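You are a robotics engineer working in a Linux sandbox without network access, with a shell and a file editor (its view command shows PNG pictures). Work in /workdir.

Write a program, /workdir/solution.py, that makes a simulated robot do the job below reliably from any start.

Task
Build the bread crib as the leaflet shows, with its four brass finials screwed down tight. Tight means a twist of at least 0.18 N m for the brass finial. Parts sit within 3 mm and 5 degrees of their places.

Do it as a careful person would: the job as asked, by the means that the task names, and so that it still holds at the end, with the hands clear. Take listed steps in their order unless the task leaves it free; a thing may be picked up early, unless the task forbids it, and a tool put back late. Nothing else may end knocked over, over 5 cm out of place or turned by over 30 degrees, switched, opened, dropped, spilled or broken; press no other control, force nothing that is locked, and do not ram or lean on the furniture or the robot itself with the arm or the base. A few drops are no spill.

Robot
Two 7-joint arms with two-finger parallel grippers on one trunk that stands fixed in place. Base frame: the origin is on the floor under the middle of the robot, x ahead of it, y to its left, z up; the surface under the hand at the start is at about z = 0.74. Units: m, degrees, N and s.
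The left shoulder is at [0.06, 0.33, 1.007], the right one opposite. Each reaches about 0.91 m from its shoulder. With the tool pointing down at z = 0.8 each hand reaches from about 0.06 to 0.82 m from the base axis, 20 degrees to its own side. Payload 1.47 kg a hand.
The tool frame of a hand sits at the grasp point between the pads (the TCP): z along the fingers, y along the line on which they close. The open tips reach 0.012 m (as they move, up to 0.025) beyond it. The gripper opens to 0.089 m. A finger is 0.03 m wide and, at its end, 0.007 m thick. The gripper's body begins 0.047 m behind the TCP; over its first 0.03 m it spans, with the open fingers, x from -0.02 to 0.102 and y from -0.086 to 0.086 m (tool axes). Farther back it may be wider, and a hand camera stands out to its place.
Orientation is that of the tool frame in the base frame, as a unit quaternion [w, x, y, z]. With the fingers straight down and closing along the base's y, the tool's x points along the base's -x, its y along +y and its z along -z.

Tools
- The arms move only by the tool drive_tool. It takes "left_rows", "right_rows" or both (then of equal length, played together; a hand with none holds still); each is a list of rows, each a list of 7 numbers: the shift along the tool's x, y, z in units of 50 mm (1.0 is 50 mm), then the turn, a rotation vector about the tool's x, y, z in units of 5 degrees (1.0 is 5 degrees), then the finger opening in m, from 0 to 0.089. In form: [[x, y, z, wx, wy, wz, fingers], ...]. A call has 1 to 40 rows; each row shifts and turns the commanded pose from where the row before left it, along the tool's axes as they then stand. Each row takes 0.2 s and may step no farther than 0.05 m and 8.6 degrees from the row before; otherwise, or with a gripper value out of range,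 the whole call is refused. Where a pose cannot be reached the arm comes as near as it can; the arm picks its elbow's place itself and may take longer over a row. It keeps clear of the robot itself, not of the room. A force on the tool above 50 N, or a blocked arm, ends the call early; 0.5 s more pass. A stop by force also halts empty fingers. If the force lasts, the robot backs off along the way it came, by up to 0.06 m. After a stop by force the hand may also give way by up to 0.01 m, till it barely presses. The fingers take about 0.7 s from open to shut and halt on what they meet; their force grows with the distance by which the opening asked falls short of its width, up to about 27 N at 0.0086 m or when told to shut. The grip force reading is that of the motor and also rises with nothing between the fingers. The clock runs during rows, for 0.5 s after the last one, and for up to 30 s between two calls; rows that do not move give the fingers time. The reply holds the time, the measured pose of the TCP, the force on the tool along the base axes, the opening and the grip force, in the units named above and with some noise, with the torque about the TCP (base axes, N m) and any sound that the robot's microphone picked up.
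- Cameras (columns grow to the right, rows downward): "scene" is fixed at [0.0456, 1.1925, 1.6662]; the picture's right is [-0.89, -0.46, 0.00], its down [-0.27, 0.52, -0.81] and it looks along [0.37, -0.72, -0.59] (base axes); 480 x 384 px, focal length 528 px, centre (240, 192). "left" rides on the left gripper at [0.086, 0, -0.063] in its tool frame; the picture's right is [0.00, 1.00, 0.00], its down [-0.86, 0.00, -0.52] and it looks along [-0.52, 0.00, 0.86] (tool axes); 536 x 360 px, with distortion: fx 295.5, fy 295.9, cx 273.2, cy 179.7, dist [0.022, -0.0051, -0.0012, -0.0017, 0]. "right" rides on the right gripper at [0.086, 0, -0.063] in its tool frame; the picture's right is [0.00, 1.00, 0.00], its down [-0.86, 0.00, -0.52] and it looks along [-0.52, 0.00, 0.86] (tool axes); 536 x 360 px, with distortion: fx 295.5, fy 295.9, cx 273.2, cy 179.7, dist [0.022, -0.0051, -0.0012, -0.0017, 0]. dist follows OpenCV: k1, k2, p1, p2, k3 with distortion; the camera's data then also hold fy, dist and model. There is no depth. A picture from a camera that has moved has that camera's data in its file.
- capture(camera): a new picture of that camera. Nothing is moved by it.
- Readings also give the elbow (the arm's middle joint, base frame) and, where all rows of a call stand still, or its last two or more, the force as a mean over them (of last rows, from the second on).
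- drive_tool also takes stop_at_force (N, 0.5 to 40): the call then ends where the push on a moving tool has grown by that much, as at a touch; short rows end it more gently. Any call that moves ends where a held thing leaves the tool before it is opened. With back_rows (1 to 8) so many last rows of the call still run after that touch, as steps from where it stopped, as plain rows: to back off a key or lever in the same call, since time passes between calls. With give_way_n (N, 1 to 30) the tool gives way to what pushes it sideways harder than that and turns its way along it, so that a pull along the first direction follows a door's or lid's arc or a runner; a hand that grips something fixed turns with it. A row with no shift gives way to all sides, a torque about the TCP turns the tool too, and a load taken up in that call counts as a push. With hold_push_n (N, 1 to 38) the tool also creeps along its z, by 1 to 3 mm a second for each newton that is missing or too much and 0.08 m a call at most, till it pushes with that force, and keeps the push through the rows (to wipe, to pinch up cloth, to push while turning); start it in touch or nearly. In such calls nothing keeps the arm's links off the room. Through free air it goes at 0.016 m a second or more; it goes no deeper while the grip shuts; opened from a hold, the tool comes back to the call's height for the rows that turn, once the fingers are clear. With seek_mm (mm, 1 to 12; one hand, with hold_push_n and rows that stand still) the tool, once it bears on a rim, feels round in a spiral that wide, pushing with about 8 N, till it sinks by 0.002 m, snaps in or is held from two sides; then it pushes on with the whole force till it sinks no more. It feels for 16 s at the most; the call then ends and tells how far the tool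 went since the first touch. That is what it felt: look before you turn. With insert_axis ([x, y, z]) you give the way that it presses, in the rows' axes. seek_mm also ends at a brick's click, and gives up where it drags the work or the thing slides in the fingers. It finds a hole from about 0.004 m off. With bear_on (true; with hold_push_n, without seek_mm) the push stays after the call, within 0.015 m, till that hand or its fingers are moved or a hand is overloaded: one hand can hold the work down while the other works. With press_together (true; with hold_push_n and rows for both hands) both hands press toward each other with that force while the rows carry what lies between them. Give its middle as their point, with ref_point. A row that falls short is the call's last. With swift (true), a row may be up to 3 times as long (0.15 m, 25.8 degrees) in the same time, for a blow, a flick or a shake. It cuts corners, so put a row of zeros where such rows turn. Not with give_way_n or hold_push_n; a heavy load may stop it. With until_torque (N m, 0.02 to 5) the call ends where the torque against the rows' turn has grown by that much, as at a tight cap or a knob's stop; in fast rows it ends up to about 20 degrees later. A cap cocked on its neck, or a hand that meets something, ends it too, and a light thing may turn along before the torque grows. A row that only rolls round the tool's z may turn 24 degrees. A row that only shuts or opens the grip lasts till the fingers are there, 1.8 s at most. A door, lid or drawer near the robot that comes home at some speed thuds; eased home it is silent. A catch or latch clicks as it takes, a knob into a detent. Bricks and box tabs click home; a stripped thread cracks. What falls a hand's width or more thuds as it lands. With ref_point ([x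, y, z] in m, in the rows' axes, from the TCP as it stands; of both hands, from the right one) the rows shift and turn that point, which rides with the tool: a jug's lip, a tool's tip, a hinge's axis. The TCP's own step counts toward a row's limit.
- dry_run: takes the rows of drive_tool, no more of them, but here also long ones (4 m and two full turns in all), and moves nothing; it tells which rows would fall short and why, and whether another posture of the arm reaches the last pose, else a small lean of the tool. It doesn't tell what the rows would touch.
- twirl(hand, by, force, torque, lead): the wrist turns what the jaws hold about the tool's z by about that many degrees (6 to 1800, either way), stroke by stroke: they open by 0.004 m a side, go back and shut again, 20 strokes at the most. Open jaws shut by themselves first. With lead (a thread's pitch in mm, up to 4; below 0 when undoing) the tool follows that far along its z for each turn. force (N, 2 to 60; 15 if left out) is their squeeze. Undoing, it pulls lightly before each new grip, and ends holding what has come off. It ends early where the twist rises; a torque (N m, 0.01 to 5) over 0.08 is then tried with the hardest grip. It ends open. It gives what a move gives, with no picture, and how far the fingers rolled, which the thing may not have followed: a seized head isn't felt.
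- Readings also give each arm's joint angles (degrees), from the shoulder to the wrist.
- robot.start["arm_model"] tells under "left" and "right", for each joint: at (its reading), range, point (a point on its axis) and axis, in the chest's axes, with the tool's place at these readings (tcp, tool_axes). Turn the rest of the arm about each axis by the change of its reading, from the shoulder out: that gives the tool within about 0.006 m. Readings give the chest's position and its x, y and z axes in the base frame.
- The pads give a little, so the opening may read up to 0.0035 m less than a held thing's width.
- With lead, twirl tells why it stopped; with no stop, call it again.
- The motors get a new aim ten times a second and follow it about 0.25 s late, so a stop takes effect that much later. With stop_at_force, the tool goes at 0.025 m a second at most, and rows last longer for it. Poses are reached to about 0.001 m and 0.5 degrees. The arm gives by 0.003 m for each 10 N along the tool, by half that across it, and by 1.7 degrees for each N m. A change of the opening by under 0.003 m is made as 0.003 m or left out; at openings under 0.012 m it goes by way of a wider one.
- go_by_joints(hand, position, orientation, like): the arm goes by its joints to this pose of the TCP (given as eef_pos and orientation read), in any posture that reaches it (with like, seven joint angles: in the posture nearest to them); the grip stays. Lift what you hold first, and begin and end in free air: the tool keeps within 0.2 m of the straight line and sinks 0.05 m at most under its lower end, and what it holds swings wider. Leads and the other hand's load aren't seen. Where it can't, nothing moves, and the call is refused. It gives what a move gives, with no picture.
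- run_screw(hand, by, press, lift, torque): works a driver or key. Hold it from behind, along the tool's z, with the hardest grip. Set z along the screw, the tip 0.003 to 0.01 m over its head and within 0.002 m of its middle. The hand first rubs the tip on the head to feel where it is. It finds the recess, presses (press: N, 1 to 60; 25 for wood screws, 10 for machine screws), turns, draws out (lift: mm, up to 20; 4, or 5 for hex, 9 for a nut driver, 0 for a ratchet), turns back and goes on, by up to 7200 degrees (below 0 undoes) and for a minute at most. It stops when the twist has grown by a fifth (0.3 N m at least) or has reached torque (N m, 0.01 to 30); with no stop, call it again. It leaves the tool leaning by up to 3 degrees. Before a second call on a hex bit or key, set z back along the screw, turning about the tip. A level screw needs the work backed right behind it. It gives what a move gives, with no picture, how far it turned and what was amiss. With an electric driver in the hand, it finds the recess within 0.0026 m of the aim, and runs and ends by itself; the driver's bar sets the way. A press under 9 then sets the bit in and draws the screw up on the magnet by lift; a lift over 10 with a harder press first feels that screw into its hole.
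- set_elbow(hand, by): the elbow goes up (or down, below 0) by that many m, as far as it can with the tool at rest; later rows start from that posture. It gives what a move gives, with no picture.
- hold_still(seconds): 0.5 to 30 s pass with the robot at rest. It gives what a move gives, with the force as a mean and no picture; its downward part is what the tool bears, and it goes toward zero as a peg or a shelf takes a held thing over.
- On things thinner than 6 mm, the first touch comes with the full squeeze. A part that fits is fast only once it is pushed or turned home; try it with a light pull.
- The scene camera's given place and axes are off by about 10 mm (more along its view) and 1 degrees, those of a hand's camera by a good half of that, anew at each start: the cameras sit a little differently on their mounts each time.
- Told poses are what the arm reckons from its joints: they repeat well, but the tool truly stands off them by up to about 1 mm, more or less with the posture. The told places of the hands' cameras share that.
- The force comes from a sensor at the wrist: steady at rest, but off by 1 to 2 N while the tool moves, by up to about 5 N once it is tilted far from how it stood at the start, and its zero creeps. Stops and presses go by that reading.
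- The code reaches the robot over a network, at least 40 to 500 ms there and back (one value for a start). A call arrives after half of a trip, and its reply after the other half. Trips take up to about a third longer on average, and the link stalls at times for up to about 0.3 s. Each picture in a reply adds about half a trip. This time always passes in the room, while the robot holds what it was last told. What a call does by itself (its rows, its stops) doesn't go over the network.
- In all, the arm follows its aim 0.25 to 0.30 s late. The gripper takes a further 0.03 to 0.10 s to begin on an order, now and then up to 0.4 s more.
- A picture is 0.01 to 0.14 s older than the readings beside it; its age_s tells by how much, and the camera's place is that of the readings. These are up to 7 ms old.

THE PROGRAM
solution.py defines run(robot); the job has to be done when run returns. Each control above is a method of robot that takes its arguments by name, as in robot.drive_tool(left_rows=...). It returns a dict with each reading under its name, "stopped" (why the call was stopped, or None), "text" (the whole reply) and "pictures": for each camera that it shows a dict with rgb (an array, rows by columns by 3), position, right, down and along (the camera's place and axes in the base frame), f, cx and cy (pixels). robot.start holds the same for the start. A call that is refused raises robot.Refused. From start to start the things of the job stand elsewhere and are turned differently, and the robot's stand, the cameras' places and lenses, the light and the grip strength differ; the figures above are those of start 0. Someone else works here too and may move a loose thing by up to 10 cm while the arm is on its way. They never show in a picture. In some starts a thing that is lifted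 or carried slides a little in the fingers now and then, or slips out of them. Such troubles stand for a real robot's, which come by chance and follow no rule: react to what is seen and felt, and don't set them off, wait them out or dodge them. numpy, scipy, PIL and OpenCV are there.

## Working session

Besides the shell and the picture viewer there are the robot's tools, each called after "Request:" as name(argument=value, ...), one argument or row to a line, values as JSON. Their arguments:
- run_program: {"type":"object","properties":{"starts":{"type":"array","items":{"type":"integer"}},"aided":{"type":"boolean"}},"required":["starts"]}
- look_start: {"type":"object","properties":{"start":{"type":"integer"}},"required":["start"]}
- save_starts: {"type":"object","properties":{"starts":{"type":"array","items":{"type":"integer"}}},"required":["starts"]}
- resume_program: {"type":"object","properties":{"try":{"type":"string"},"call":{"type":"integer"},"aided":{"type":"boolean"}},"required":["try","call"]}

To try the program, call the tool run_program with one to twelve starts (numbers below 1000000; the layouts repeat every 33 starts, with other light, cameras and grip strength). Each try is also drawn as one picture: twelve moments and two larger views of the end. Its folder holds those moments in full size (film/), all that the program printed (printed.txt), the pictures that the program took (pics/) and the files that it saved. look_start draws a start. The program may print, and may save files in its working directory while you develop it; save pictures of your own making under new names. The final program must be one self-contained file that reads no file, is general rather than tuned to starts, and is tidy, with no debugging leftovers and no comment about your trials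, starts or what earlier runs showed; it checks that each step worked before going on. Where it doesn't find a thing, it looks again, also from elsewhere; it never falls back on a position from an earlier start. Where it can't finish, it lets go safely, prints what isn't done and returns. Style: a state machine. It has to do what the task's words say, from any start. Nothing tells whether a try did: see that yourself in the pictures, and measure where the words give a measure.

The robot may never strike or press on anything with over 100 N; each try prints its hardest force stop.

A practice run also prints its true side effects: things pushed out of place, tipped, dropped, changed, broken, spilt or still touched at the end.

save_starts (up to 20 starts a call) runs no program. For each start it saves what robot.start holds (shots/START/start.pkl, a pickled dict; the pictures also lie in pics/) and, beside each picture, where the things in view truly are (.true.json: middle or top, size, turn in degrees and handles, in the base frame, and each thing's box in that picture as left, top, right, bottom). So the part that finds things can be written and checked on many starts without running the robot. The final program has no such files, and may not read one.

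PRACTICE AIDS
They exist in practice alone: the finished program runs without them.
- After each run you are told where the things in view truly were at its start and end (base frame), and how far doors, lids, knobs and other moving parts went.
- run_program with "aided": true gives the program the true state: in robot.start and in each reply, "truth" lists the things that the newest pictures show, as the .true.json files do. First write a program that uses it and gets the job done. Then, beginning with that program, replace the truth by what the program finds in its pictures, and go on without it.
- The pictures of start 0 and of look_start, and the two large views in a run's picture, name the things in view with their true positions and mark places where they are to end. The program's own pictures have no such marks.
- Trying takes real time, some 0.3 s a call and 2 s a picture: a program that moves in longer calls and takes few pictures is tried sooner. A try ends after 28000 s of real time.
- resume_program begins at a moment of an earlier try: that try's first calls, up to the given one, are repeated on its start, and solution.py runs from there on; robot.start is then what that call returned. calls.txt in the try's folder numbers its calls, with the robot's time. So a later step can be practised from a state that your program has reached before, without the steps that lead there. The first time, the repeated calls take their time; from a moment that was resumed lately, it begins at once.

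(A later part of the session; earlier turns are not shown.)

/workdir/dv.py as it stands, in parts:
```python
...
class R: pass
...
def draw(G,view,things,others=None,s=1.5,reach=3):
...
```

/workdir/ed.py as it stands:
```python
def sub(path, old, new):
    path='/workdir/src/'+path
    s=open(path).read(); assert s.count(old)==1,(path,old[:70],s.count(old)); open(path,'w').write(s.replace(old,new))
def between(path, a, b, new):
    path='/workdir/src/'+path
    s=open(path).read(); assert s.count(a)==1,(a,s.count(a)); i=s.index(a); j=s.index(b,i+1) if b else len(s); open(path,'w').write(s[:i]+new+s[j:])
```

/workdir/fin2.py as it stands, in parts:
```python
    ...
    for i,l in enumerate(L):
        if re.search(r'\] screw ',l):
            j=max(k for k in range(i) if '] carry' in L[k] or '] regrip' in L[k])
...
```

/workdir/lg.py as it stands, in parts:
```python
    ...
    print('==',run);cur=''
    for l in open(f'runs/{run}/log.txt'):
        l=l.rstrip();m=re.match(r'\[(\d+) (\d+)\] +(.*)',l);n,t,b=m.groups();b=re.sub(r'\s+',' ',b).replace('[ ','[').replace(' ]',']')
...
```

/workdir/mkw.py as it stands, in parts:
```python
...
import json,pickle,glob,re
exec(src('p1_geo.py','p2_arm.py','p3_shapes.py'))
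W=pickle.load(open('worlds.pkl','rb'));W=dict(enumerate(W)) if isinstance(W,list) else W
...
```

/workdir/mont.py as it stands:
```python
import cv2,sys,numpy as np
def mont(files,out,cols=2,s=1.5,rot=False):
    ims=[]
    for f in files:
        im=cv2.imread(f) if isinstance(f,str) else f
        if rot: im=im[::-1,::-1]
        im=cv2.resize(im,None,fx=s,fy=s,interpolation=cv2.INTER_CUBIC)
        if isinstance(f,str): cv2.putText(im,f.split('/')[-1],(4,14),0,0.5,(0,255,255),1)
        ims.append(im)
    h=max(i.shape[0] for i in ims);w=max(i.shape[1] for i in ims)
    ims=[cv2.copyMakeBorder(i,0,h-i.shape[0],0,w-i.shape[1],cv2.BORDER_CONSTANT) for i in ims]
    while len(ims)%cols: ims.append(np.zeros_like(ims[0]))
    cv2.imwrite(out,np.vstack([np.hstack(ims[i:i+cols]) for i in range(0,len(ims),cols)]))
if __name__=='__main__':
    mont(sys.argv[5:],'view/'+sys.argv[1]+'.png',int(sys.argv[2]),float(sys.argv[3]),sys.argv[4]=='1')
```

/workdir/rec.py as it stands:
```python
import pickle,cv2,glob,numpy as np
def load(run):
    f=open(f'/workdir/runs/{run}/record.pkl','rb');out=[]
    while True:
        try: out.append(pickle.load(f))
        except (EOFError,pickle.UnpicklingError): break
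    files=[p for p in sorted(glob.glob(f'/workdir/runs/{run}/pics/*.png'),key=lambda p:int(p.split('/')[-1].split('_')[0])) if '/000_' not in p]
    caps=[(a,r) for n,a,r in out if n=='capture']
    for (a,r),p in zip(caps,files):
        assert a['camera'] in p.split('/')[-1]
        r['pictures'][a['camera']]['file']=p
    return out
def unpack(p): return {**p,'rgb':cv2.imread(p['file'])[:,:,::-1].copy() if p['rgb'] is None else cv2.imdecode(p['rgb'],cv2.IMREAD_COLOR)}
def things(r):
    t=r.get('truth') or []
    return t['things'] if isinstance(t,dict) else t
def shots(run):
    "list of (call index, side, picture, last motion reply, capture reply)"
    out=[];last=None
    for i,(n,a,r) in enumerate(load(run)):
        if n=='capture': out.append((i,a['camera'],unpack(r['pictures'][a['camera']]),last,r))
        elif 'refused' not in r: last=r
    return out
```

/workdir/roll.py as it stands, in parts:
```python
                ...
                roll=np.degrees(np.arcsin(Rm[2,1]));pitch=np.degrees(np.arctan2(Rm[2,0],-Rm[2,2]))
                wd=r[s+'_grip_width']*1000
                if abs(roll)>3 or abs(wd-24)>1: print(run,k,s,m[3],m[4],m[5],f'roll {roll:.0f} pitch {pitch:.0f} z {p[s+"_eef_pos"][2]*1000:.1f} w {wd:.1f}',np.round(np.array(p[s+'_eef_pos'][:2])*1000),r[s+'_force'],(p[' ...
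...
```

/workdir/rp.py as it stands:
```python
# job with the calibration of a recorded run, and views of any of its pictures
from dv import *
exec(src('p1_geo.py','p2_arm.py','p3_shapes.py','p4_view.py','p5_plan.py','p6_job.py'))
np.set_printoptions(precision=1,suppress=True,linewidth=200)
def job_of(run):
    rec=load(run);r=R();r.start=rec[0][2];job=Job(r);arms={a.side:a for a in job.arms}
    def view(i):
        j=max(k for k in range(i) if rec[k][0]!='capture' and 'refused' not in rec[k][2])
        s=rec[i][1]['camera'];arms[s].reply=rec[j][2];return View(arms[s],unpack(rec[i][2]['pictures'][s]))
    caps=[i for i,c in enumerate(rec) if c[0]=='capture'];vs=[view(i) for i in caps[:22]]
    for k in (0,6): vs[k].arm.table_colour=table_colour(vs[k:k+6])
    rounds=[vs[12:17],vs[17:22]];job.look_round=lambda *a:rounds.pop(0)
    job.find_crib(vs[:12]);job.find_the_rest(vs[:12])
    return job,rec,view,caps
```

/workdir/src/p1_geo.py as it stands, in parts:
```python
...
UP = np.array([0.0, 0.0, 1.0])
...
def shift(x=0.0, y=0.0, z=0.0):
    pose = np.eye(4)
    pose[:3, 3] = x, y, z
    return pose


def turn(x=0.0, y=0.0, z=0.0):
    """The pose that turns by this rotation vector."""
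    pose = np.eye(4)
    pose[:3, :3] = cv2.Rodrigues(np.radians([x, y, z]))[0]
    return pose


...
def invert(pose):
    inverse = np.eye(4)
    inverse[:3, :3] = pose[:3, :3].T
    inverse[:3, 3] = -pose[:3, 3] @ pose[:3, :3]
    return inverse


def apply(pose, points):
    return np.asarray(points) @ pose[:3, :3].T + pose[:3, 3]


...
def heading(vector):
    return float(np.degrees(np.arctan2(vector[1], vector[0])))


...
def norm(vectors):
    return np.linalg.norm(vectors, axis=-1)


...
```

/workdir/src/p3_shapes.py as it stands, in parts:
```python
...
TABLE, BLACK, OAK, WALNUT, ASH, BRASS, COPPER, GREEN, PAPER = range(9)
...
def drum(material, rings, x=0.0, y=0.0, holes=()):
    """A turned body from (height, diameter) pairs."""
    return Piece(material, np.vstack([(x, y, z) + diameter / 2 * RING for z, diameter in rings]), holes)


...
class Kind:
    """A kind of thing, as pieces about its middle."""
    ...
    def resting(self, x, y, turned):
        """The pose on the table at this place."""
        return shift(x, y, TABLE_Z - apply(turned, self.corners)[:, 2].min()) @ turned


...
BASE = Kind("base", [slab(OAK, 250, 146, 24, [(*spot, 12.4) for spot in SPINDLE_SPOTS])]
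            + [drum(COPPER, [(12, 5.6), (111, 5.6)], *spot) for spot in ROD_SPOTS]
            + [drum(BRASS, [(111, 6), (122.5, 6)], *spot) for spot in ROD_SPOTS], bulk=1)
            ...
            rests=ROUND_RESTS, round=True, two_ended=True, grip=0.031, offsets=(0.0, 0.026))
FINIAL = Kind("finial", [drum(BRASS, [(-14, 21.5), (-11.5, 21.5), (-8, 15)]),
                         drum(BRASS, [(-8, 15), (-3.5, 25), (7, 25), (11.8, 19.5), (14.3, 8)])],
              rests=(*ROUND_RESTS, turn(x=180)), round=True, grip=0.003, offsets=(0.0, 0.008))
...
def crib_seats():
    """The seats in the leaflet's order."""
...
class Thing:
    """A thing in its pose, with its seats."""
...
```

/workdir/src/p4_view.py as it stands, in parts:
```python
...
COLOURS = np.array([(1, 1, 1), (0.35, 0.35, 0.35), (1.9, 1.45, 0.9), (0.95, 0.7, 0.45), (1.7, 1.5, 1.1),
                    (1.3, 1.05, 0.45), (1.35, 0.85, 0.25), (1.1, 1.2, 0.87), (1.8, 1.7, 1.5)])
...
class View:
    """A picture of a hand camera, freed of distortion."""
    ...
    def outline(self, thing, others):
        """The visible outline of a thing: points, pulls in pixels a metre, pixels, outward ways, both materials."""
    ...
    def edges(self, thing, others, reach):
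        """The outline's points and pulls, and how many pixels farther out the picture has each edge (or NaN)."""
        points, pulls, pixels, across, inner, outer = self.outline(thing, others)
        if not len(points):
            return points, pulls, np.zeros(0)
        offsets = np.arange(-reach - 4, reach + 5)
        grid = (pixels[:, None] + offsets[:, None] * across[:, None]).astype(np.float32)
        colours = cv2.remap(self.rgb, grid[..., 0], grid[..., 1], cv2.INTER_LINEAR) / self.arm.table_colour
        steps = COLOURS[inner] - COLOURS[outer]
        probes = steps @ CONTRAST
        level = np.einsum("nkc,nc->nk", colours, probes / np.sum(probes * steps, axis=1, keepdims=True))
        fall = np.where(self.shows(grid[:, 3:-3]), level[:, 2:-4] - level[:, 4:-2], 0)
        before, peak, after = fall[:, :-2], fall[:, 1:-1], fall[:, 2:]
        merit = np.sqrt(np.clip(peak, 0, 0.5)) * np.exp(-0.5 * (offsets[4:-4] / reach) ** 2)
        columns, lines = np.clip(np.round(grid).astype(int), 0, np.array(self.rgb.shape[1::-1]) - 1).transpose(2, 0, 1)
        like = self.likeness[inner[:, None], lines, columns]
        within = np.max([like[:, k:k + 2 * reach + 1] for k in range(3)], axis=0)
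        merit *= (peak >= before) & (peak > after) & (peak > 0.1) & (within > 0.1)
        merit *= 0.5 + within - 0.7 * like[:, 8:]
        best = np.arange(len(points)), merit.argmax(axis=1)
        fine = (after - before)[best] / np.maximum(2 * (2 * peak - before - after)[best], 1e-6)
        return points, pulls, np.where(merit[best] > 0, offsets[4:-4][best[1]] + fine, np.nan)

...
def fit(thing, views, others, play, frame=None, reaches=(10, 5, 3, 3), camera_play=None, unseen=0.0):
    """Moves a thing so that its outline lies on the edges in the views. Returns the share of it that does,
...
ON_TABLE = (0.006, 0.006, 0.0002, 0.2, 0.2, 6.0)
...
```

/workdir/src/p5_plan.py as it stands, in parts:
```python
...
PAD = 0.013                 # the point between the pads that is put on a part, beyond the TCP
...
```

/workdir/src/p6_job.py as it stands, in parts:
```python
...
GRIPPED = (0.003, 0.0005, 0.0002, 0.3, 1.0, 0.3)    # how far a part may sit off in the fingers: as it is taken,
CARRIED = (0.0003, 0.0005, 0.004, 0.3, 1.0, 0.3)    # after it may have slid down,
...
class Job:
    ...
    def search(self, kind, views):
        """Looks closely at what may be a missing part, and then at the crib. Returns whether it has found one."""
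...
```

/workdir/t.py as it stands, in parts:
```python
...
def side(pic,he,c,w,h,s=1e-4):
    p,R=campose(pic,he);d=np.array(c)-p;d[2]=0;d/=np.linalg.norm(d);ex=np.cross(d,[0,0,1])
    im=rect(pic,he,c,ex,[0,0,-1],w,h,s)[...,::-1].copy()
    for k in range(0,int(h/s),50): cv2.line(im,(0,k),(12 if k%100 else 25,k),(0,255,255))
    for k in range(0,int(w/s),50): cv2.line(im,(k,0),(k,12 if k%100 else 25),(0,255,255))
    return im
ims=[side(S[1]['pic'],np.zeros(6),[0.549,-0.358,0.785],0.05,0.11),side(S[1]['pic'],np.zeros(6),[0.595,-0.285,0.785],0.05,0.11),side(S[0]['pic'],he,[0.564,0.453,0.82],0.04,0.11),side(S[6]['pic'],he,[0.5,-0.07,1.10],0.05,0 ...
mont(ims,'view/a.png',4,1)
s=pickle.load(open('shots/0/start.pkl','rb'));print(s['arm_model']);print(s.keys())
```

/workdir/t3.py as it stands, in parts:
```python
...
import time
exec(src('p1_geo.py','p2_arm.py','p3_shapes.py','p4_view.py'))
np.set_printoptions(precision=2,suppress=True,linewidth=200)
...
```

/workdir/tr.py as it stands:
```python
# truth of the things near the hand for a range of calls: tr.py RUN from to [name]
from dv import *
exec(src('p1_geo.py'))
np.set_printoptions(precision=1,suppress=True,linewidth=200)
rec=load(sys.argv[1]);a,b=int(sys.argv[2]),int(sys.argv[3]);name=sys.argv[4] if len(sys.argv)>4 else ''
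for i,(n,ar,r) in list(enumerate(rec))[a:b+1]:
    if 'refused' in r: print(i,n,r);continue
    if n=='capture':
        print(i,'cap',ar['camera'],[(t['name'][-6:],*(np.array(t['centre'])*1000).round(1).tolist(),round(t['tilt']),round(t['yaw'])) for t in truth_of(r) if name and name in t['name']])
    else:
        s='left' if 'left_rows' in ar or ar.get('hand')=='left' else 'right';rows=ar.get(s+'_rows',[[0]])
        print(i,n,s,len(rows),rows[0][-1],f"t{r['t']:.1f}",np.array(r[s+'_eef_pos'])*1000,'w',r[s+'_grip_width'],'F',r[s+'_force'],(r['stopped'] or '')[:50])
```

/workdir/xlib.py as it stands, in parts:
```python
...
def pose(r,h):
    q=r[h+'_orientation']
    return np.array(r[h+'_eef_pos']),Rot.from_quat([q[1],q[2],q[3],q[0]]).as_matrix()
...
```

```bash
cd /workdir && cat > t16.py <<'E'
from rp import *
import glob,re
# seek displacement in tool axes, and mean hold fits by kind
from collections import defaultdict
for d in sorted(glob.glob('runs/02[89]_*')+glob.glob('runs/030*')):
    L=open(d+'/log.txt').read().split('\n');rec=load(d[5:]);fits=defaultdict(list);side=None;out=[]
    for i,l in enumerate(L):
        if (m:=re.search(r'\] carry (\w+)',l)) and (f:=re.search(r'fit held (.*?) \d\S+ \[ *(\S+)',L[i-1])): fits[m[1][0]+':'+f[1][:3]].append(float(f[2]));last=(f[1],float(f[2]));side=m[1]
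        if 'sank' in l and last[0]=='finial':
            n=int(l[1:].split()[0]);a,b=rec[n-1][2],rec[n][2];w,x,y,z=a[side+'_orientation'];Rm=Rotation.from_quat([x,y,z,w]).as_matrix()
            out.append(f'{side[0]} fit {last[1]} seek {(np.array(b[side+"_eef_pos"])-a[side+"_eef_pos"])@Rm*1000}')
    print(d[-2:],{k:round(np.median(v),1).item() for k,v in sorted(fits.items()) if k[2:] in('spi','pos','fin')},*out)
E
python t16.py; cat > t17.py <<'E'
from rp import *
import re
ims=[]
for run in sys.argv[1:]:
    job,rec,view,caps=job_of(run);L=open(f'runs/{run}/log.txt').read().split('\n')
    for i,l in enumerate(L):
        if re.search(r'\] screw ',l):
            j=max(k for k in range(i) if '] carry' in L[k]);n=int(L[j][1:].split()[0]);v0=view(n);v=view(n+2)
            hold=invert(v0.tool)@FINIAL.resting(*v0.tool[:2,3],np.eye(4))
            for vv in (v0,v):
                t=Thing(FINIAL,vv.tool@hold);frame=shift(*apply(vv.tool,PAD*UP))@turn(z=heading(vv.tool[:3,1])-90)
                s=fit(t,[vv],[],GRIPPED,frame=frame,reaches=(16,8,4,3))
                im=draw(globals(),vv,[t],s=3.2)[int(200*3.2):int(330*3.2),int(220*3.2):int(325*3.2)];im=np.clip(im*1.4,0,255).astype(np.uint8)
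                cv2.putText(im,f'{s:.2f} {(invert(vv.tool)@t.pose)[:3,3]*1000}',(3,15),0,.5,(255,255,255));ims.append(im)
ims=ims[:2]+ims[6:10]+ims[14:16] if len(ims)>8 else ims
cv2.imwrite('view/a.png',np.vstack([np.hstack(ims[i:i+4]) for i in range(0,8,4)]))
E
python t17.py 030_start63 030_start58
```

```text
33 {'l:fin': 1.0, 'l:pos': 0.3, 'l:spi': -0.1, 'r:fin': 3.0, 'r:pos': 0.0} l fit 1.0 seek [ 0.7 -5.2  3.5]
34 {'l:fin': 1.6, 'l:pos': 1.1, 'l:spi': -0.3, 'r:fin': 1.4, 'r:pos': -0.1}
35 {'l:fin': 0.4, 'l:pos': 1.3, 'l:spi': -0.0, 'r:fin': 1.2, 'r:pos': 0.3}
36 {'l:fin': 2.5, 'l:pos': 0.3, 'l:spi': -0.0, 'r:fin': 0.9, 'r:pos': -0.3}
37 {'l:fin': 2.2, 'l:pos': 0.0, 'l:spi': -0.7, 'r:fin': 1.6, 'r:pos': -0.4}
38 {'l:fin': 0.9, 'l:pos': -1.0, 'l:spi': 0.0, 'r:fin': 1.1, 'r:pos': 0.6}
39 {'l:fin': 0.8, 'l:pos': 0.8, 'l:spi': 0.0, 'r:fin': 0.6, 'r:pos': 0.4}
40 {'l:fin': 0.6, 'l:pos': 0.4, 'l:spi': -0.2, 'r:fin': 1.2, 'r:pos': 0.8}
41 {'l:fin': 2.0, 'l:pos': 0.0, 'l:spi': -0.3, 'r:fin': 1.4, 'r:pos': 0.4}
42 {'l:fin': 0.9, 'l:spi': -0.1, 'r:fin': 1.6, 'r:pos': -0.1}
43 {'l:fin': 2.6, 'l:pos': -0.1, 'l:spi': -0.6, 'r:fin': 2.4, 'r:pos': 0.0} l fit 2.5 seek [-0.8 -0.4  5.3]
44 {'l:fin': -0.1, 'l:spi': -0.2, 'r:fin': 0.8, 'r:pos': 0.2}
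45 {'l:fin': 1.4, 'l:pos': 0.5, 'l:spi': -0.2, 'r:fin': 2.1, 'r:pos': 1.0}
46 {'l:fin': 0.8, 'l:spi': 0.2, 'r:fin': 0.7, 'r:pos': -0.0} l fit 0.5 seek [-1.3  0.8  1.1]
47 {'l:pos': 0.6, 'l:spi': 0.0, 'r:pos': 0.3}
48 {'l:fin': 3.0, 'l:pos': 0.8, 'l:spi': -0.8, 'r:fin': 2.5, 'r:pos': 0.3}
49 {'l:fin': 1.4, 'l:pos': 0.2, 'l:spi': -0.2, 'r:fin': 0.4, 'r:pos': 0.3} r fit 0.4 seek [ 0.  -2.4  4.2]
50 {'l:fin': 0.5, 'l:spi': -0.1, 'r:fin': 1.6, 'r:pos': 0.4}
51 {'l:fin': 2.3, 'l:spi': -0.4, 'r:fin': 2.4, 'r:pos': 0.3}
52 {'l:fin': 1.1, 'l:spi': -0.4, 'r:fin': 1.3, 'r:pos': 0.0}
53 {'l:fin': 2.9, 'l:pos': 1.2, 'l:spi': -0.6, 'r:fin': 1.8, 'r:pos': 0.5}
54 {'l:fin': 2.0, 'l:pos': 0.2, 'l:spi': -0.6, 'r:fin': 2.3, 'r:pos': -0.1}
55 {'l:fin': 2.0, 'l:pos': 0.3, 'l:spi': -0.1, 'r:fin': 2.3, 'r:pos': 0.8}
77 {'l:fin': 1.4, 'l:spi': -0.6, 'r:fin': 0.7, 'r:pos': 0.4, 'r:spi': -0.5} r fit 0.7 seek [ 2.7 -1.3  2.6]
56 {'l:fin': 2.8, 'l:pos': -0.2, 'l:spi': 0.0, 'r:fin': 1.1, 'r:pos': -0.4}
57 {'l:spi': -0.5, 'r:fin': 2.0, 'r:pos': 0.6}
58 {'l:fin': -0.1, 'l:pos': -0.1, 'l:spi': -0.4, 'r:fin': 1.8, 'r:pos': 0.0} l fit -0.1 seek [-0.1 -0.3  2.7]
59 {'l:fin': 2.3, 'l:pos': 1.0, 'l:spi': -0.6, 'r:fin': 1.3, 'r:pos': 0.6}
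60 {'l:fin': 2.4, 'l:pos': 0.0, 'l:spi': -0.5, 'r:fin': 0.5, 'r:pos': 0.3}
61 {'l:fin': 2.5, 'l:pos': 1.0, 'l:spi': -0.2, 'r:fin': 0.7, 'r:pos': 0.4}
62 {'l:fin': 1.0, 'l:pos': 0.6, 'l:spi': -0.0, 'r:fin': 2.4, 'r:pos': 0.6}
63 {'l:fin': 1.4, 'l:pos': 0.6, 'l:spi': 0.2, 'r:fin': 0.9, 'r:pos': 0.5} l fit 2.2 seek [ 2.5 -2.1  4.6]
64 {'l:fin': 0.6, 'l:pos': 0.4, 'l:spi': 0.2, 'r:fin': 0.8, 'r:pos': 0.1}
65 {'l:fin': 1.9, 'l:spi': -0.2, 'r:fin': 2.1, 'r:pos': 0.1} r fit 2.0 seek [ 0.6 -2.6  5.8]
80 {'l:fin': 0.4, 'l:pos': 0.1, 'l:spi': -0.2, 'r:fin': 0.8, 'r:pos': 0.1}
87 {'l:fin': 1.7, 'l:pos': 0.4, 'l:spi': -0.4, 'r:fin': 2.0, 'r:pos': 0.3}Traceback (most recent call last):
  File "/workdir/t17.py", line 8, in <module>
    j=max(k for k in range(i) if '] carry' in L[k]);n=int(L[j][1:].split()[0]);v0=view(n);v=view(n+2)
                                                                                            ~~~~^^^^^
  File "/workdir/rp.py", line 9, in view
    s=rec[i][1]['camera'];arms[s].reply=rec[j][2];return View(arms[s],unpack(rec[i][2]['pictures'][s]))
      ~~~~~~~~~^^^^^^^^^^
KeyError: 'camera'
```

View /workdir/view/a.png

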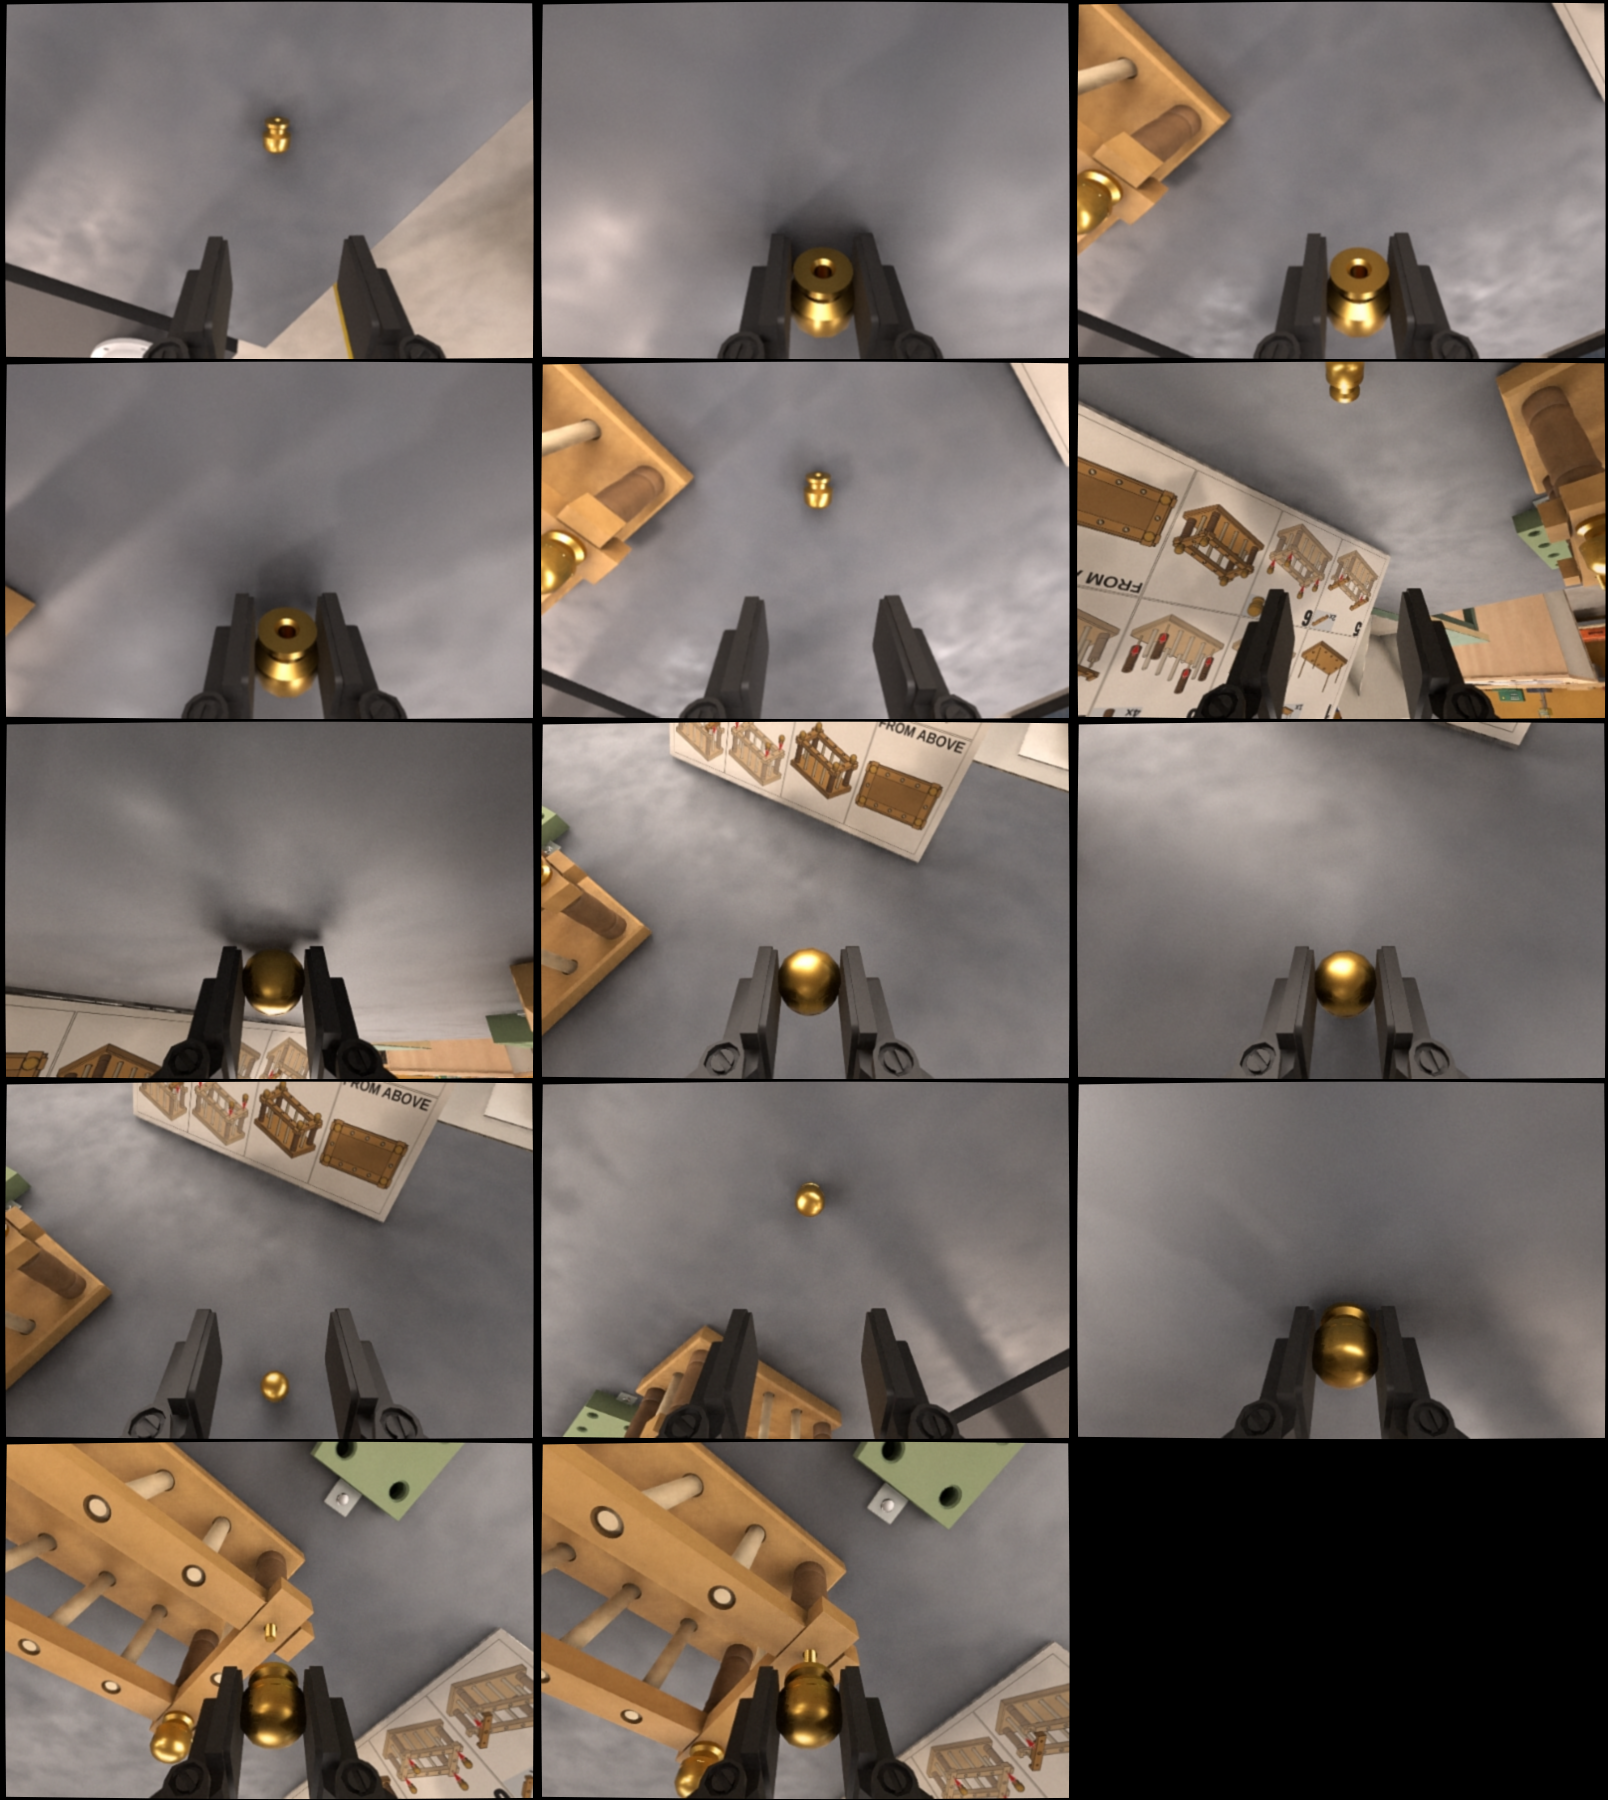

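```bash
cd /workdir && sed -i 's/v=view(n+2)/v=view(caps[caps.index(n)+1])/' t17.py && python t17.py 030_start63 030_start58 && echo ok
```

```text
ok
```

View /workdir/view/a.png

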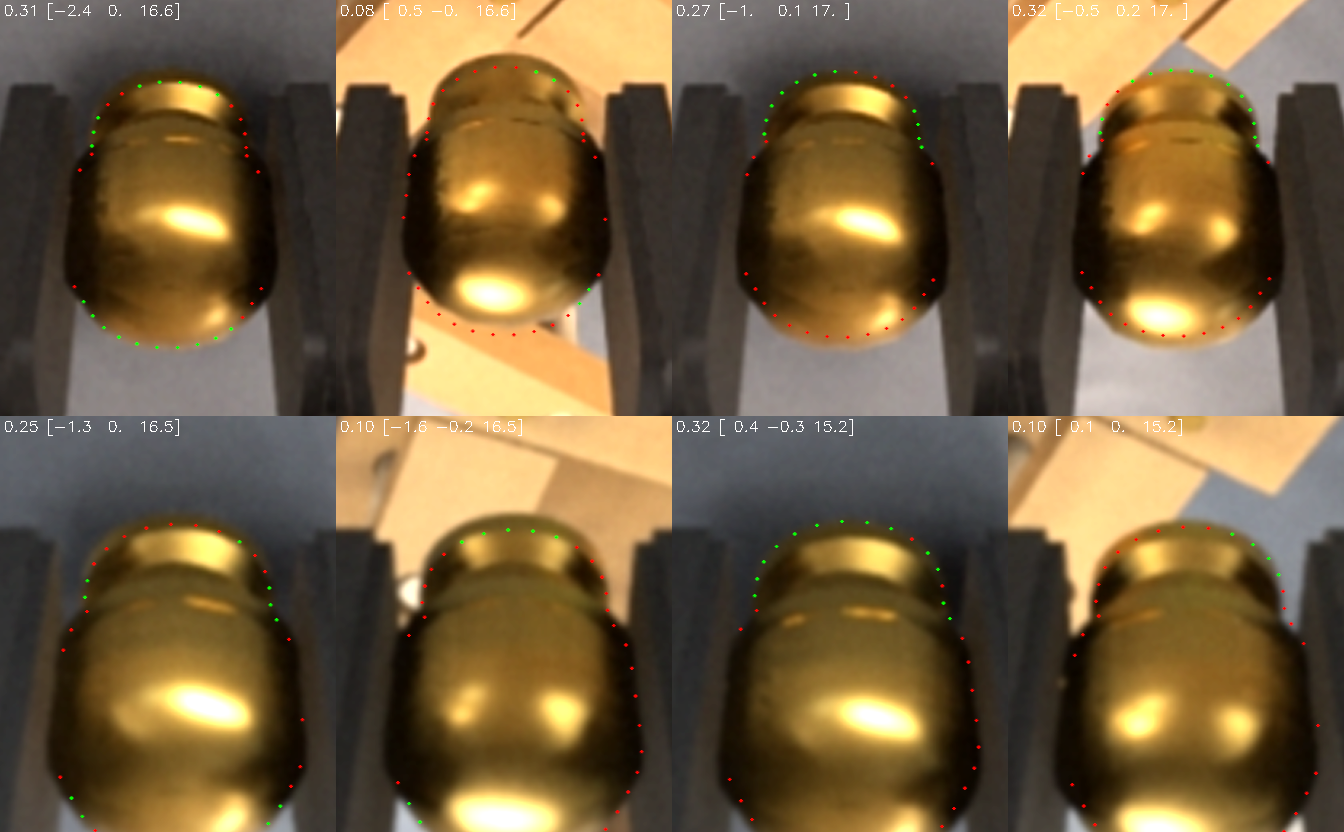

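```bash
cd /workdir && cat > t18.py <<'E'
from rp import *
import re,glob,pickle
for d in sorted(glob.glob('runs/0[01]*')):
    try: T=[t for n,a,r in load(d[5:]) for t in truth_of(r) if 'finial' in t['name']]
    except Exception: continue
    if T: print(d,T[0]);break
# collect the grasp views and the views from above of upright finials
out=[]
for d in sorted(glob.glob('runs/030*')):
    run=d[5:];job,rec,view,caps=job_of(run);L=open(f'runs/{run}/log.txt').read().split('\n')
    for i,l in enumerate(L):
        if re.search(r'\] screw ',l):
            j=max(k for k in range(i) if '] carry' in L[k]);n=caps.index(int(L[j][1:].split()[0]))
            vs=[view(caps[n+k]) for k in (-1,0,1,2)]
            out.append(dict(run=run,n=caps[n],pics=[unpack(rec[caps[n+k]][2]['pictures'][vs[0].arm.side]) for k in (-1,0,1,2)],tools=[v.tool for v in vs],err=vs[0].arm.camera_error,col=vs[0].arm.table_colour,crib=job.crib.pose,
                 widths=[rec[caps[n+k]-1][2][vs[0].arm.side+'_grip_width'] for k in (-1,0,1,2)]))
pickle.dump(out,open('/tmp/fin.pkl','wb'));print(len(out))
E
time python t18.py
```

```text
runs/017_start1 {'name': 'brass finial', 'centre': [0.837, 0.092, 0.754], 'size': [0.026, 0.026, 0.029], 'yaw': 129.0, 'tilt': 0, 'foot_top_z': [0.74, 0.769]}
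48
real	2m6.063s
user	2m20.397s
sys	0m3.334s
```

```bash
cd /workdir && cat > t19.py <<'E'
from rp import *
import pickle
D=pickle.load(open('/tmp/fin.pkl','rb'))
def V(d,k):
    a=R();a.pose=d['tools'][k];a.width=d['widths'][k];a.part=None;a.camera_error=d['err'];a.table_colour=d['col'];return View(a,d['pics'][k])
def kind(foot,body): return Kind('finial',[drum(BRASS,foot),drum(BRASS,body)],round=True)
def gaps(v,t):
    pts,pulls,px,ac,inner,outer=v.outline(t,[]);k=outer==TABLE;pts,pulls,px,ac=pts[k],pulls[k],px[k],ac[k]
    off=np.arange(-10,10.1,.25);g=(px[:,None]+off[:,None]*ac[:,None]).astype(np.float32)
    c=cv2.remap(v.rgb,g[...,0],g[...,1],cv2.INTER_LINEAR)/v.arm.table_colour;s=(c[...,0]-c[...,2])/(c[...,0]+c[...,2]+.05)
    f=s[:,:-8]-s[:,8:];b=f.argmax(1);ok=f.max(1)>.12
    return pts[ok],pulls[ok],off[4:-4][b][ok]
if __name__=='__main__':
  for K in [FINIAL,kind([(-14,22),(-11.5,22),(-8,15)],[(-8,15),(-3.5,26),(7.5,26),(12.5,20.5),(15,8)])]:
    rows=[];X=[]
    for d in D:
        v=V(d,1);t=Thing(K,K.resting(*v.tool[:2,3],turn(z=heading(v.tool[:3,0]))))
        for _ in range(4):
            p,pl,g=gaps(v,t);loc=apply(invert(t.pose),p);w=(loc[:,2]<-.009)/(1+(g/2)**2)
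            t.pose[:2,3]+=np.linalg.lstsq(pl[:,:2]*w[:,None],g*w,rcond=None)[0]
        X.append((invert(v.tool)@t.pose)[:3,3]*1000);rows.append(np.c_[loc*1000,g/norm(pl)*1000])
    X=np.array(X);r=np.vstack(rows);print('hold',X.mean(0),X.std(0))
    az=np.abs(np.degrees(np.arctan2(r[:,1],r[:,0])))//30;z=np.round(r[:,2]/2)*2
    for zz in np.unique(z): print(zz,[(int(a*30),int(k.sum()),round(float(np.median(r[k,3])),2)) for a in range(7) if (k:=(z==zz)&(az==a)).sum()>15])
E
python t19.py
```

```text
hold [-0.9 -0.1 16.1] [0.6 0.4 0.7]
-14.0 [(0, 197, 0.0), (30, 176, 0.09), (60, 155, -0.49)]
-12.0 [(60, 102, -0.1), (90, 29, 0.11)]
-4.0 [(30, 56, -0.09), (60, 44, -0.24)]
8.0 [(90, 40, 0.74)]
10.0 [(90, 81, 0.43)]
12.0 [(90, 55, 0.51), (120, 207, 0.67), (150, 151, 0.51), (180, 31, 0.5)]
hold [-1.2 -0.1 16.1] [0.6 0.4 0.7]
-14.0 [(0, 181, 0.09), (30, 204, 0.0), (60, 143, -0.56)]
-12.0 [(60, 97, -0.23)]
-4.0 [(30, 55, -0.2), (60, 17, -0.52)]
8.0 []
12.0 [(90, 132, -0.4), (120, 192, -0.31), (150, 160, -0.5), (180, 29, -0.5)]
```

```bash
cd /workdir && cat > t20.py <<'E'
from t19 import *
out=[]
for d in D:
    vs=[V(d,k) for k in range(4)];t=Thing(FINIAL,FINIAL.resting(*vs[1].tool[:2,3],np.eye(4)))
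    s0=fit(t,vs[:1],[],ON_TABLE,unseen=1.0);hold=invert(vs[1].tool)@t.pose;y0=hold[1,3];hold[1,3]=0;row=[s0,hold[0,3]*1e3]
    crib=Thing(BASE,d['crib'].copy(),crib_seats())
    for s in crib.seats[:16]: s.filled=True
    vs[2].held=[Thing(FINIAL,vs[2].tool@hold)];sc=fit(crib,vs[2:3],[],(.01,.01,.0001,.02,.02,5),reaches=(40,30,24,16,10,6,3,3))
    for k,play in ((1,GRIPPED),(2,CARRIED),(3,CARRIED)):
        v=vs[k];t=Thing(FINIAL,v.tool@hold);v.held=[t];frame=shift(*apply(v.tool,PAD*UP))@turn(z=heading(v.tool[:3,1])-90)
        s=fit(t,[v],[crib],play,frame=frame,reaches=(16,8,4,3));new=invert(v.tool)@t.pose;row+=[s,(new-hold)[0 if k==1 else 2,3]*1e3];hold=new
    out.append(row+[sc])
o=np.array(out);np.set_printoptions(precision=2)
print('s0 x0 | s1 dx | s2 dz | s3 dz | crib');print(np.median(o,0));print(o.std(0));print(o.min(0));print(o.max(0));np.set_printoptions(precision=1);print(o[:,3]);print(o[:,5]+o[:,7])
E
python t20.py; cat > e.py <<'E'
from ed import *
sub('p3_shapes.py','''[(-14, 21.5), (-11.5, 21.5), (-8, 15)]''','''[(-14, 21.3), (-11.5, 21.3), (-8, 15)]''')
sub('p3_shapes.py','''(-3.5, 25), (7, 25), (11.8, 19.5), (14.3, 8)]''','''(-3, 25.8), (7.2, 25.8), (12.4, 20), (15, 8)]''')
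E
python e.py; python t20.py; cat > e.py <<'E'
from ed import *
sub('p4_view.py','''        steps = COLOURS[inner] - COLOURS[outer]
''','''        shiny = (inner == BRASS) & (outer == TABLE)             # here only the hue counts, because of highlights
        colours[shiny] /= colours[shiny].mean(axis=2, keepdims=True) + 0.05
        steps = COLOURS[inner] - COLOURS[outer]
''')
E
python e.py; python t20.py
```

```text
s0 x0 | s1 dx | s2 dz | s3 dz | crib
[ 0.77 -0.07  0.3  -1.84  0.29 -0.14  0.34 -0.18  0.76]
[0.1  0.4  0.1  0.83 0.08 1.14 0.09 0.54 0.05]
[ 0.38 -0.89  0.08 -2.95  0.16 -2.27  0.15 -1.08  0.65]
[0.89 0.86 0.57 0.1  0.58 4.53 0.54 2.45 0.86]
[-2.9 -2.7 -2.6 -2.6 -2.1 -2.1 -2.3 -2.  -0.1 -1.8 -1.9  0.1 -1.3 -1.5 -1.7 -2.4 -0.5 -2.2 -2.4 -2.6 -0.8 -0.1 -0.6 -2.4 -2.3 -1.1 -2.7 -0.6 -2.4 -1.3 -1.7 -3.  -2.  -1.3 -0.8 -1.1 -2.  -2.  -2.3
 -2.2 -0.5 -0.8 -0.5 -0.6 -0.4 -1.3 -1.9 -1. ]
[-0.1  3.4  0.   0.2 -0.6  0.2  0.5 -0.2 -0.9  0.4  1.3 -1.2 -0.2 -0.7 -0.7  2.4 -1.3 -0.4 -0.8 -0.4 -0.5 -1.1 -0.1 -0.4 -0.6 -2.  -0.6 -2.4  3.4 -0.3  1.6  0.2  0.3 -0.2 -0.6 -0.2 -1.   0.3  0.6
 -0.3  0.6 -0.3 -1.6 -2.  -0.8  0.   0.2 -0. ]
s0 x0 | s1 dx | s2 dz | s3 dz | crib
[ 0.6   0.29  0.35 -0.89  0.45 -0.07  0.42 -0.23  0.76]
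[0.11 0.42 0.11 0.53 0.1  0.97 0.1  0.55 0.05]
[ 0.38 -0.63  0.09 -2.08  0.25 -1.46  0.21 -0.96  0.66]
[ 0.95  1.34  0.56 -0.1   0.65  4.59  0.69  2.39  0.87]
[-1.9 -1.8 -1.3 -2.1 -1.  -0.6 -1.  -1.1 -0.1 -0.4 -0.7 -0.1 -0.4 -0.8 -0.9 -1.1 -0.8 -1.4 -1.7 -1.1 -0.2 -0.5 -0.1 -1.4 -1.9 -1.2 -1.4 -0.5 -1.9 -0.6 -1.1 -1.4 -0.7 -0.5 -0.4 -0.2 -1.5 -0.9 -1.8
 -1.4 -0.9 -1.2 -0.9 -0.8 -0.8 -0.6 -0.5 -0.1]
[ 0.6  3.7 -0.4  0.4 -0.7 -0.2  0.3 -0.3 -0.2  0.   1.2 -0.5 -0.2 -0.6 -0.6  2.  -0.6 -0.3 -1.1 -0.7  0.  -0.3 -0.1 -0.5 -0.4 -1.2 -0.8 -1.6  3.3 -0.2 -0.4 -0.4  0.  -0.1 -0.2 -0.1 -0.7  0.   0.6
 -0.2 -1.  -0.3 -0.8 -1.3  0.   0.2 -0.2 -0.2]
s0 x0 | s1 dx | s2 dz | s3 dz | crib
[ 0.83 -0.44  0.5  -0.24  0.45  0.03  0.46 -0.09  0.76]
[0.07 0.4  0.12 0.39 0.1  0.9  0.1  0.61 0.05]
[ 0.73 -1.29  0.21 -1.43  0.24 -1.19  0.2  -1.8   0.65]
[1.   0.36 0.78 0.68 0.73 4.4  0.66 2.33 0.87]
[-0.6 -0.1 -0.3 -0.6 -0.4 -0.  -0.  -0.2  0.5 -0.  -0.1  0.4 -0.  -0.2 -0.6 -0.5 -0.6  0.  -0.4 -0.4 -0.1  0.3  0.4 -0.5 -0.8 -0.8 -0.8  0.2 -0.7 -0.1 -0.4 -1.   0.2 -0.1  0.   0.  -0.5 -0.2 -0.4
 -0.1 -1.4 -0.8 -0.3 -0.2 -0.3 -0.2  0.   0.7]
[ 0.8  2.6  0.1 -0.2 -0.5  0.2  0.5  0.1 -0.2  0.6  1.3 -0.2 -0.1 -0.2 -0.3  2.3 -0.2  0.7 -0.9 -0.4  0.2 -0.3  0.2 -0.5 -0.5 -1.1 -0.6 -1.3  3.  -0.  -0.5  0.1  0.1  0.3  0.2  0.5 -0.8  0.2  0.7
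 -0.   0.4 -0.1 -0.3 -0.9  0.   0.5 -0.   0. ]
```

```bash
cd /workdir && cat > t21.py <<'E'
from dv import *
import glob,re,numpy as np
o=[]
for d in sorted(sum([glob.glob(f'runs/{a}_*') for a in sys.argv[1:]],[])):
    L=open(d+'/log.txt').read().split('\n');rec=load(d[5:])
    for l in L:
        if m:=re.match(r'\[(\d+) \d+\] screw (\w+)',l):
            n,s=int(m[1]),m[2];j=max(k for k in range(n) if rec[k][0]=='capture')-1
            o.append((round((rec[n+1][2][s+'_eef_pos'][2]-rec[n][2][s+'_eef_pos'][2])*1e3,1),round(rec[n+1][2][s+'_force'][2]-rec[j][2][s+'_force'][2],1)))
o=np.array(o);print(np.percentile(o,[0,5,25,50,75,95,100],axis=0).T);print(o[o[:,1]>-1].tolist())
E
python t21.py 028 029 030; awk -F'[][ ]' '$2>=266 && $2<=272 || $2>=311 && $2<=314 || $2>=353 && $2<=356 || $2>=395 && $2<=398 || $2>=437 && $2<=443' runs/030_start59/log.txt | grep -v "identify\|^\[3.*\[('base'\|^\[4.*\[('base'" | cut -c1-420; python tr.py 030_start59 269 272; awk -F'[][ ]' '$2>=218 && $2<=238' runs/030_start80/log.txt | cut -c1-200;  awk -F'[][ ]' '$2>=249 && $2<=253' runs/030_start87/log.txt | cut -c1-200
```

```text
[[-1.4  -1.1  -0.9  -0.8  -0.6  -0.38  3.5 ]
 [-5.9  -3.11 -2.5  -2.1  -1.6  -0.28  2.9 ]]
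[[-0.6, -0.8], [-0.4, 0.1], [3.1, 1.9], [0.3, 0.8], [-0.8, 0.8], [-0.7, -0.9], [-0.6, -0.7], [1.8, 2.5], [-0.6, -0.1], [-0.9, -0.8], [3.5, 2.9], [-0.7, -0.8], [-1.0, -0.3]]
[268 785]     lower False h -0.1 e [ 0.5 -0.   7.9] [ 0.  -0.1 -0.1] F [-3.1, -0.8, 10.2] J [10, 3]
[268 785]     -> right short rail cost 1.8 open 0.044 [ 738. -111.  767.] [70.  0.  0.] None cpu 2
[270 791]     fit  short rail 0.97 [-0.1  0.3  0. ] [0.  0.  0.1]
[271 798]     lower True h 50.7 e [-0.  -0.4  0. ] [-0.1  0.3  0.4] F [-0.1, 0.3, 1.2] J [16, -66]
[271 798] !! approach Setback('something is in the way at the short rail')
[271 798] recover right w 0.0441
[272 799] survey right w 0.0437
[311 894]     fit  short rail 0.89 [-0.3  0.1  0. ] [-0. -0. -0.]
[311 894]     fit  short rail 0.89 [0.2 0.1 0.2] [-0. -0.  0.]
[311 894]     -> right short rail cost 1.9 open 0.044 [ 738. -110.  767.] [-110.   -0.    0.] None cpu 2
[313 911]     fit  short rail 0.97 [0.3 0.2 0. ] [-0.  0.  0.]
[314 918]     lower True h 50.1 e [-0.  -0.5  0. ] [0.  0.5 0.1] F [0.0, -0.3, 0.5] J [-5, 108]
[314 918] !! approach Setback('something is in the way at the short rail')
[314 918] recover right w 0.0441
[353 1012]     fit  short rail 0.91 [-0.4  0.1  0.1] [-0. -0. -0.]
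[353 1012]     fit  short rail 0.91 [0.2 0.1 0.2] [ 0. -0.  0.]
[353 1012]     -> right short rail cost 3.7 open 0.044 [ 739. -110.  767.] [70.1 -0.   0.1] None cpu 2
[355 1025]     fit  short rail 1.00 [-0.3 -0.1  0. ] [0. 0. 0.]
[356 1031]     lower True h 50.7 e [ 0.4 -0.6  0. ] [0.1 0.3 0. ] F [0.2, 0.4, 0.7] J [3, -69]
[356 1031] !! approach Setback('something is in the way at the short rail')
[356 1031] recover right w 0.0441
[395 1125]     fit  short rail 0.87 [-0.5  0.  -0. ] [-0. -0. -0.]
[395 1125]     fit  short rail 0.87 [0.2 0.1 0.1] [0. 0. 0.]
[395 1125]     -> right short rail cost 3.8 open 0.044 [ 739. -110.  767.] [-110.   -0.   -0.] None cpu 2
[397 1142]     fit  short rail 1.00 [0.1 0.6 0. ] [0. 0. 0.]
[398 1149]     lower True h 49.4 e [0.3 0.1 0. ] [-0.2  0.4 -0.1] F [0.1, 0.9, 0.6] J [-5, 108]
[398 1149] !! approach Setback('something is in the way at the short rail')
[398 1149] recover right w 0.0441
[437 1244]     fit  short rail 0.88 [-0.4  0.   0. ] [-0. -0. -0.]
[437 1244]     fit  short rail 0.89 [0.2 0.1 0.2] [ 0. -0.  0.]
[437 1244]     -> right short rail cost 3.2 open 0.044 [ 737. -162.  767.] [74. -0.  0.] None cpu 23
[439 1277]     fit  short rail 1.00 [-0.6 -0.1  0. ] [-0. -0.  0.]
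[440 1286]     lower False h -0.8 e [ 0.8 -0.3 -0.8] [-0.1 -0.   0.3] F [-0.4, 1.0, 0.3] J [10, -70]
[442 1288]     fit held short rail 0.50 [-0.3 -0.9  0. ] [0.  0.3 0.2]
[442 1288] carry right w 0.0242
[443 1294]     -> right short rail cost 2.3 open 0.044 [364. 142. 767.] [-12.4   0.1  -0.3] SPARE cpu 0
269 drive_tool right 16 0.044 t791.0 [ 720.1 -117.   934.7] w 0.0441 F [-0.5, 0.7, -0.4] 
270 cap right []
271 drive_tool right 38 0.044 t798.0 [ 738.2 -111.   818. ] w 0.0441 F [-0.1, 0.3, 1.2] stopped in row 28 (right hand): the force on the t
272 drive_tool right 1 0.044 t799.0 [ 737.8 -110.6  818.3] w 0.0437 F [1.3, 0.2, 0.6] 
[218 592]     fit  long rail 1.00 [-0.  -0.5  0. ] [ 0. -0. -0.]
[219 601]     lower False h -0.9 e [-0.6  0.6 -0.9] [ 0.3 -0.2 -0. ] F [-0.1, 0.5, -0.3] J [4, -84]
[221 602]     fit held long rail 0.38 [ 2.8 -0.   0.1] [-0.   0.3  0. ]
[221 602] carry left w 0.0239
[222 607]     -> left long rail cost 0.4 open 0.044 [572. 255. 876.] [-9.7  0.1 -0.2] crib cpu 0
[223 607]     fit held long rail 0.23 [ 0.   0.1 -1.1] [ 0.   0.2 -0. ]
[223 607]     fit  base 0.88 [ 1.2 -0.6  0. ] [-0.  -0.   0.1]
[224 610]     lower False h 37.0 e [ 0.2 -0.6  0. ] [ 0.  -0.3  0.3] F [-0.1, 0.7, -0.9] J [-2, -9]
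[225 610]     fit held long rail 0.13 [ 0.  -0.3  1.1] [-0.   0.2 -0. ]
[225 610]     fit  base 0.86 [-0.1 -0.1  0. ] [-0. -0.  0.]
[226 616]     lower True h 9.7 e [0.3 0.2 0. ] [ 0.  -0.2  0.2] F [0.0, 0.5, 0.0] J [-2, -10]
[226 616] release left w 0.0239
[229 619]     fit  base 0.79 [-0.1  0.  -0. ] [-0.  -0.  -0.2]
[229 619] press left w 0.0443
[232 627]     lower True h 8.9 e [1.2 0.1 0. ] [ 0.1 -0.5  0.5] F [-0.3, 0.4, 1.5] J [-2, 0]
[234 633]     lower True h 12.2 e [3.  0.1 0. ] [ 0.  -0.9  0.2] F [-1.3, 0.7, 1.6] J [-1, 0]
[236 639]     lower True h 5.2 e [0.  0.7 0. ] [-0.2 -0.2 -0. ] F [-0.8, 0.3, 0.9] J [-2, 0]
[238 646]     lower True h 8.8 e [0.1 0.6 0. ] [-0.3 -0.4  0.5] F [-0.8, 0.6, 1.1] J [-1, 0]
[238 646] !! press Setback('the long rail does not lie in its seat')
[238 646] recover left w 0.0000
[249 669]     lower False h 0.3 e [ 0.5 -0.1  8.3] [ 0.2 -0.  -0.1] F [-0.5, 1.2, 9.9] J [-12, -4]
[249 669]     -> left long rail cost 3.9 open 0.044 [762. 243. 767.] [-80.1   0.   -0. ] None cpu 21
[251 695]     fit  long rail 1.00 [-0.1  0.   0. ] [-0.  0.  0.]
[252 704]     lower False h -0.3 e [-0.3  0.1 -0.3] [0.2 0.1 0.1] F [1.4, 0.6, 0.4] J [-3, -81]
[253 705] !! grasp Setback('the fingers did not close on the long rail')
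[253 705] recover left w 0.0000
```

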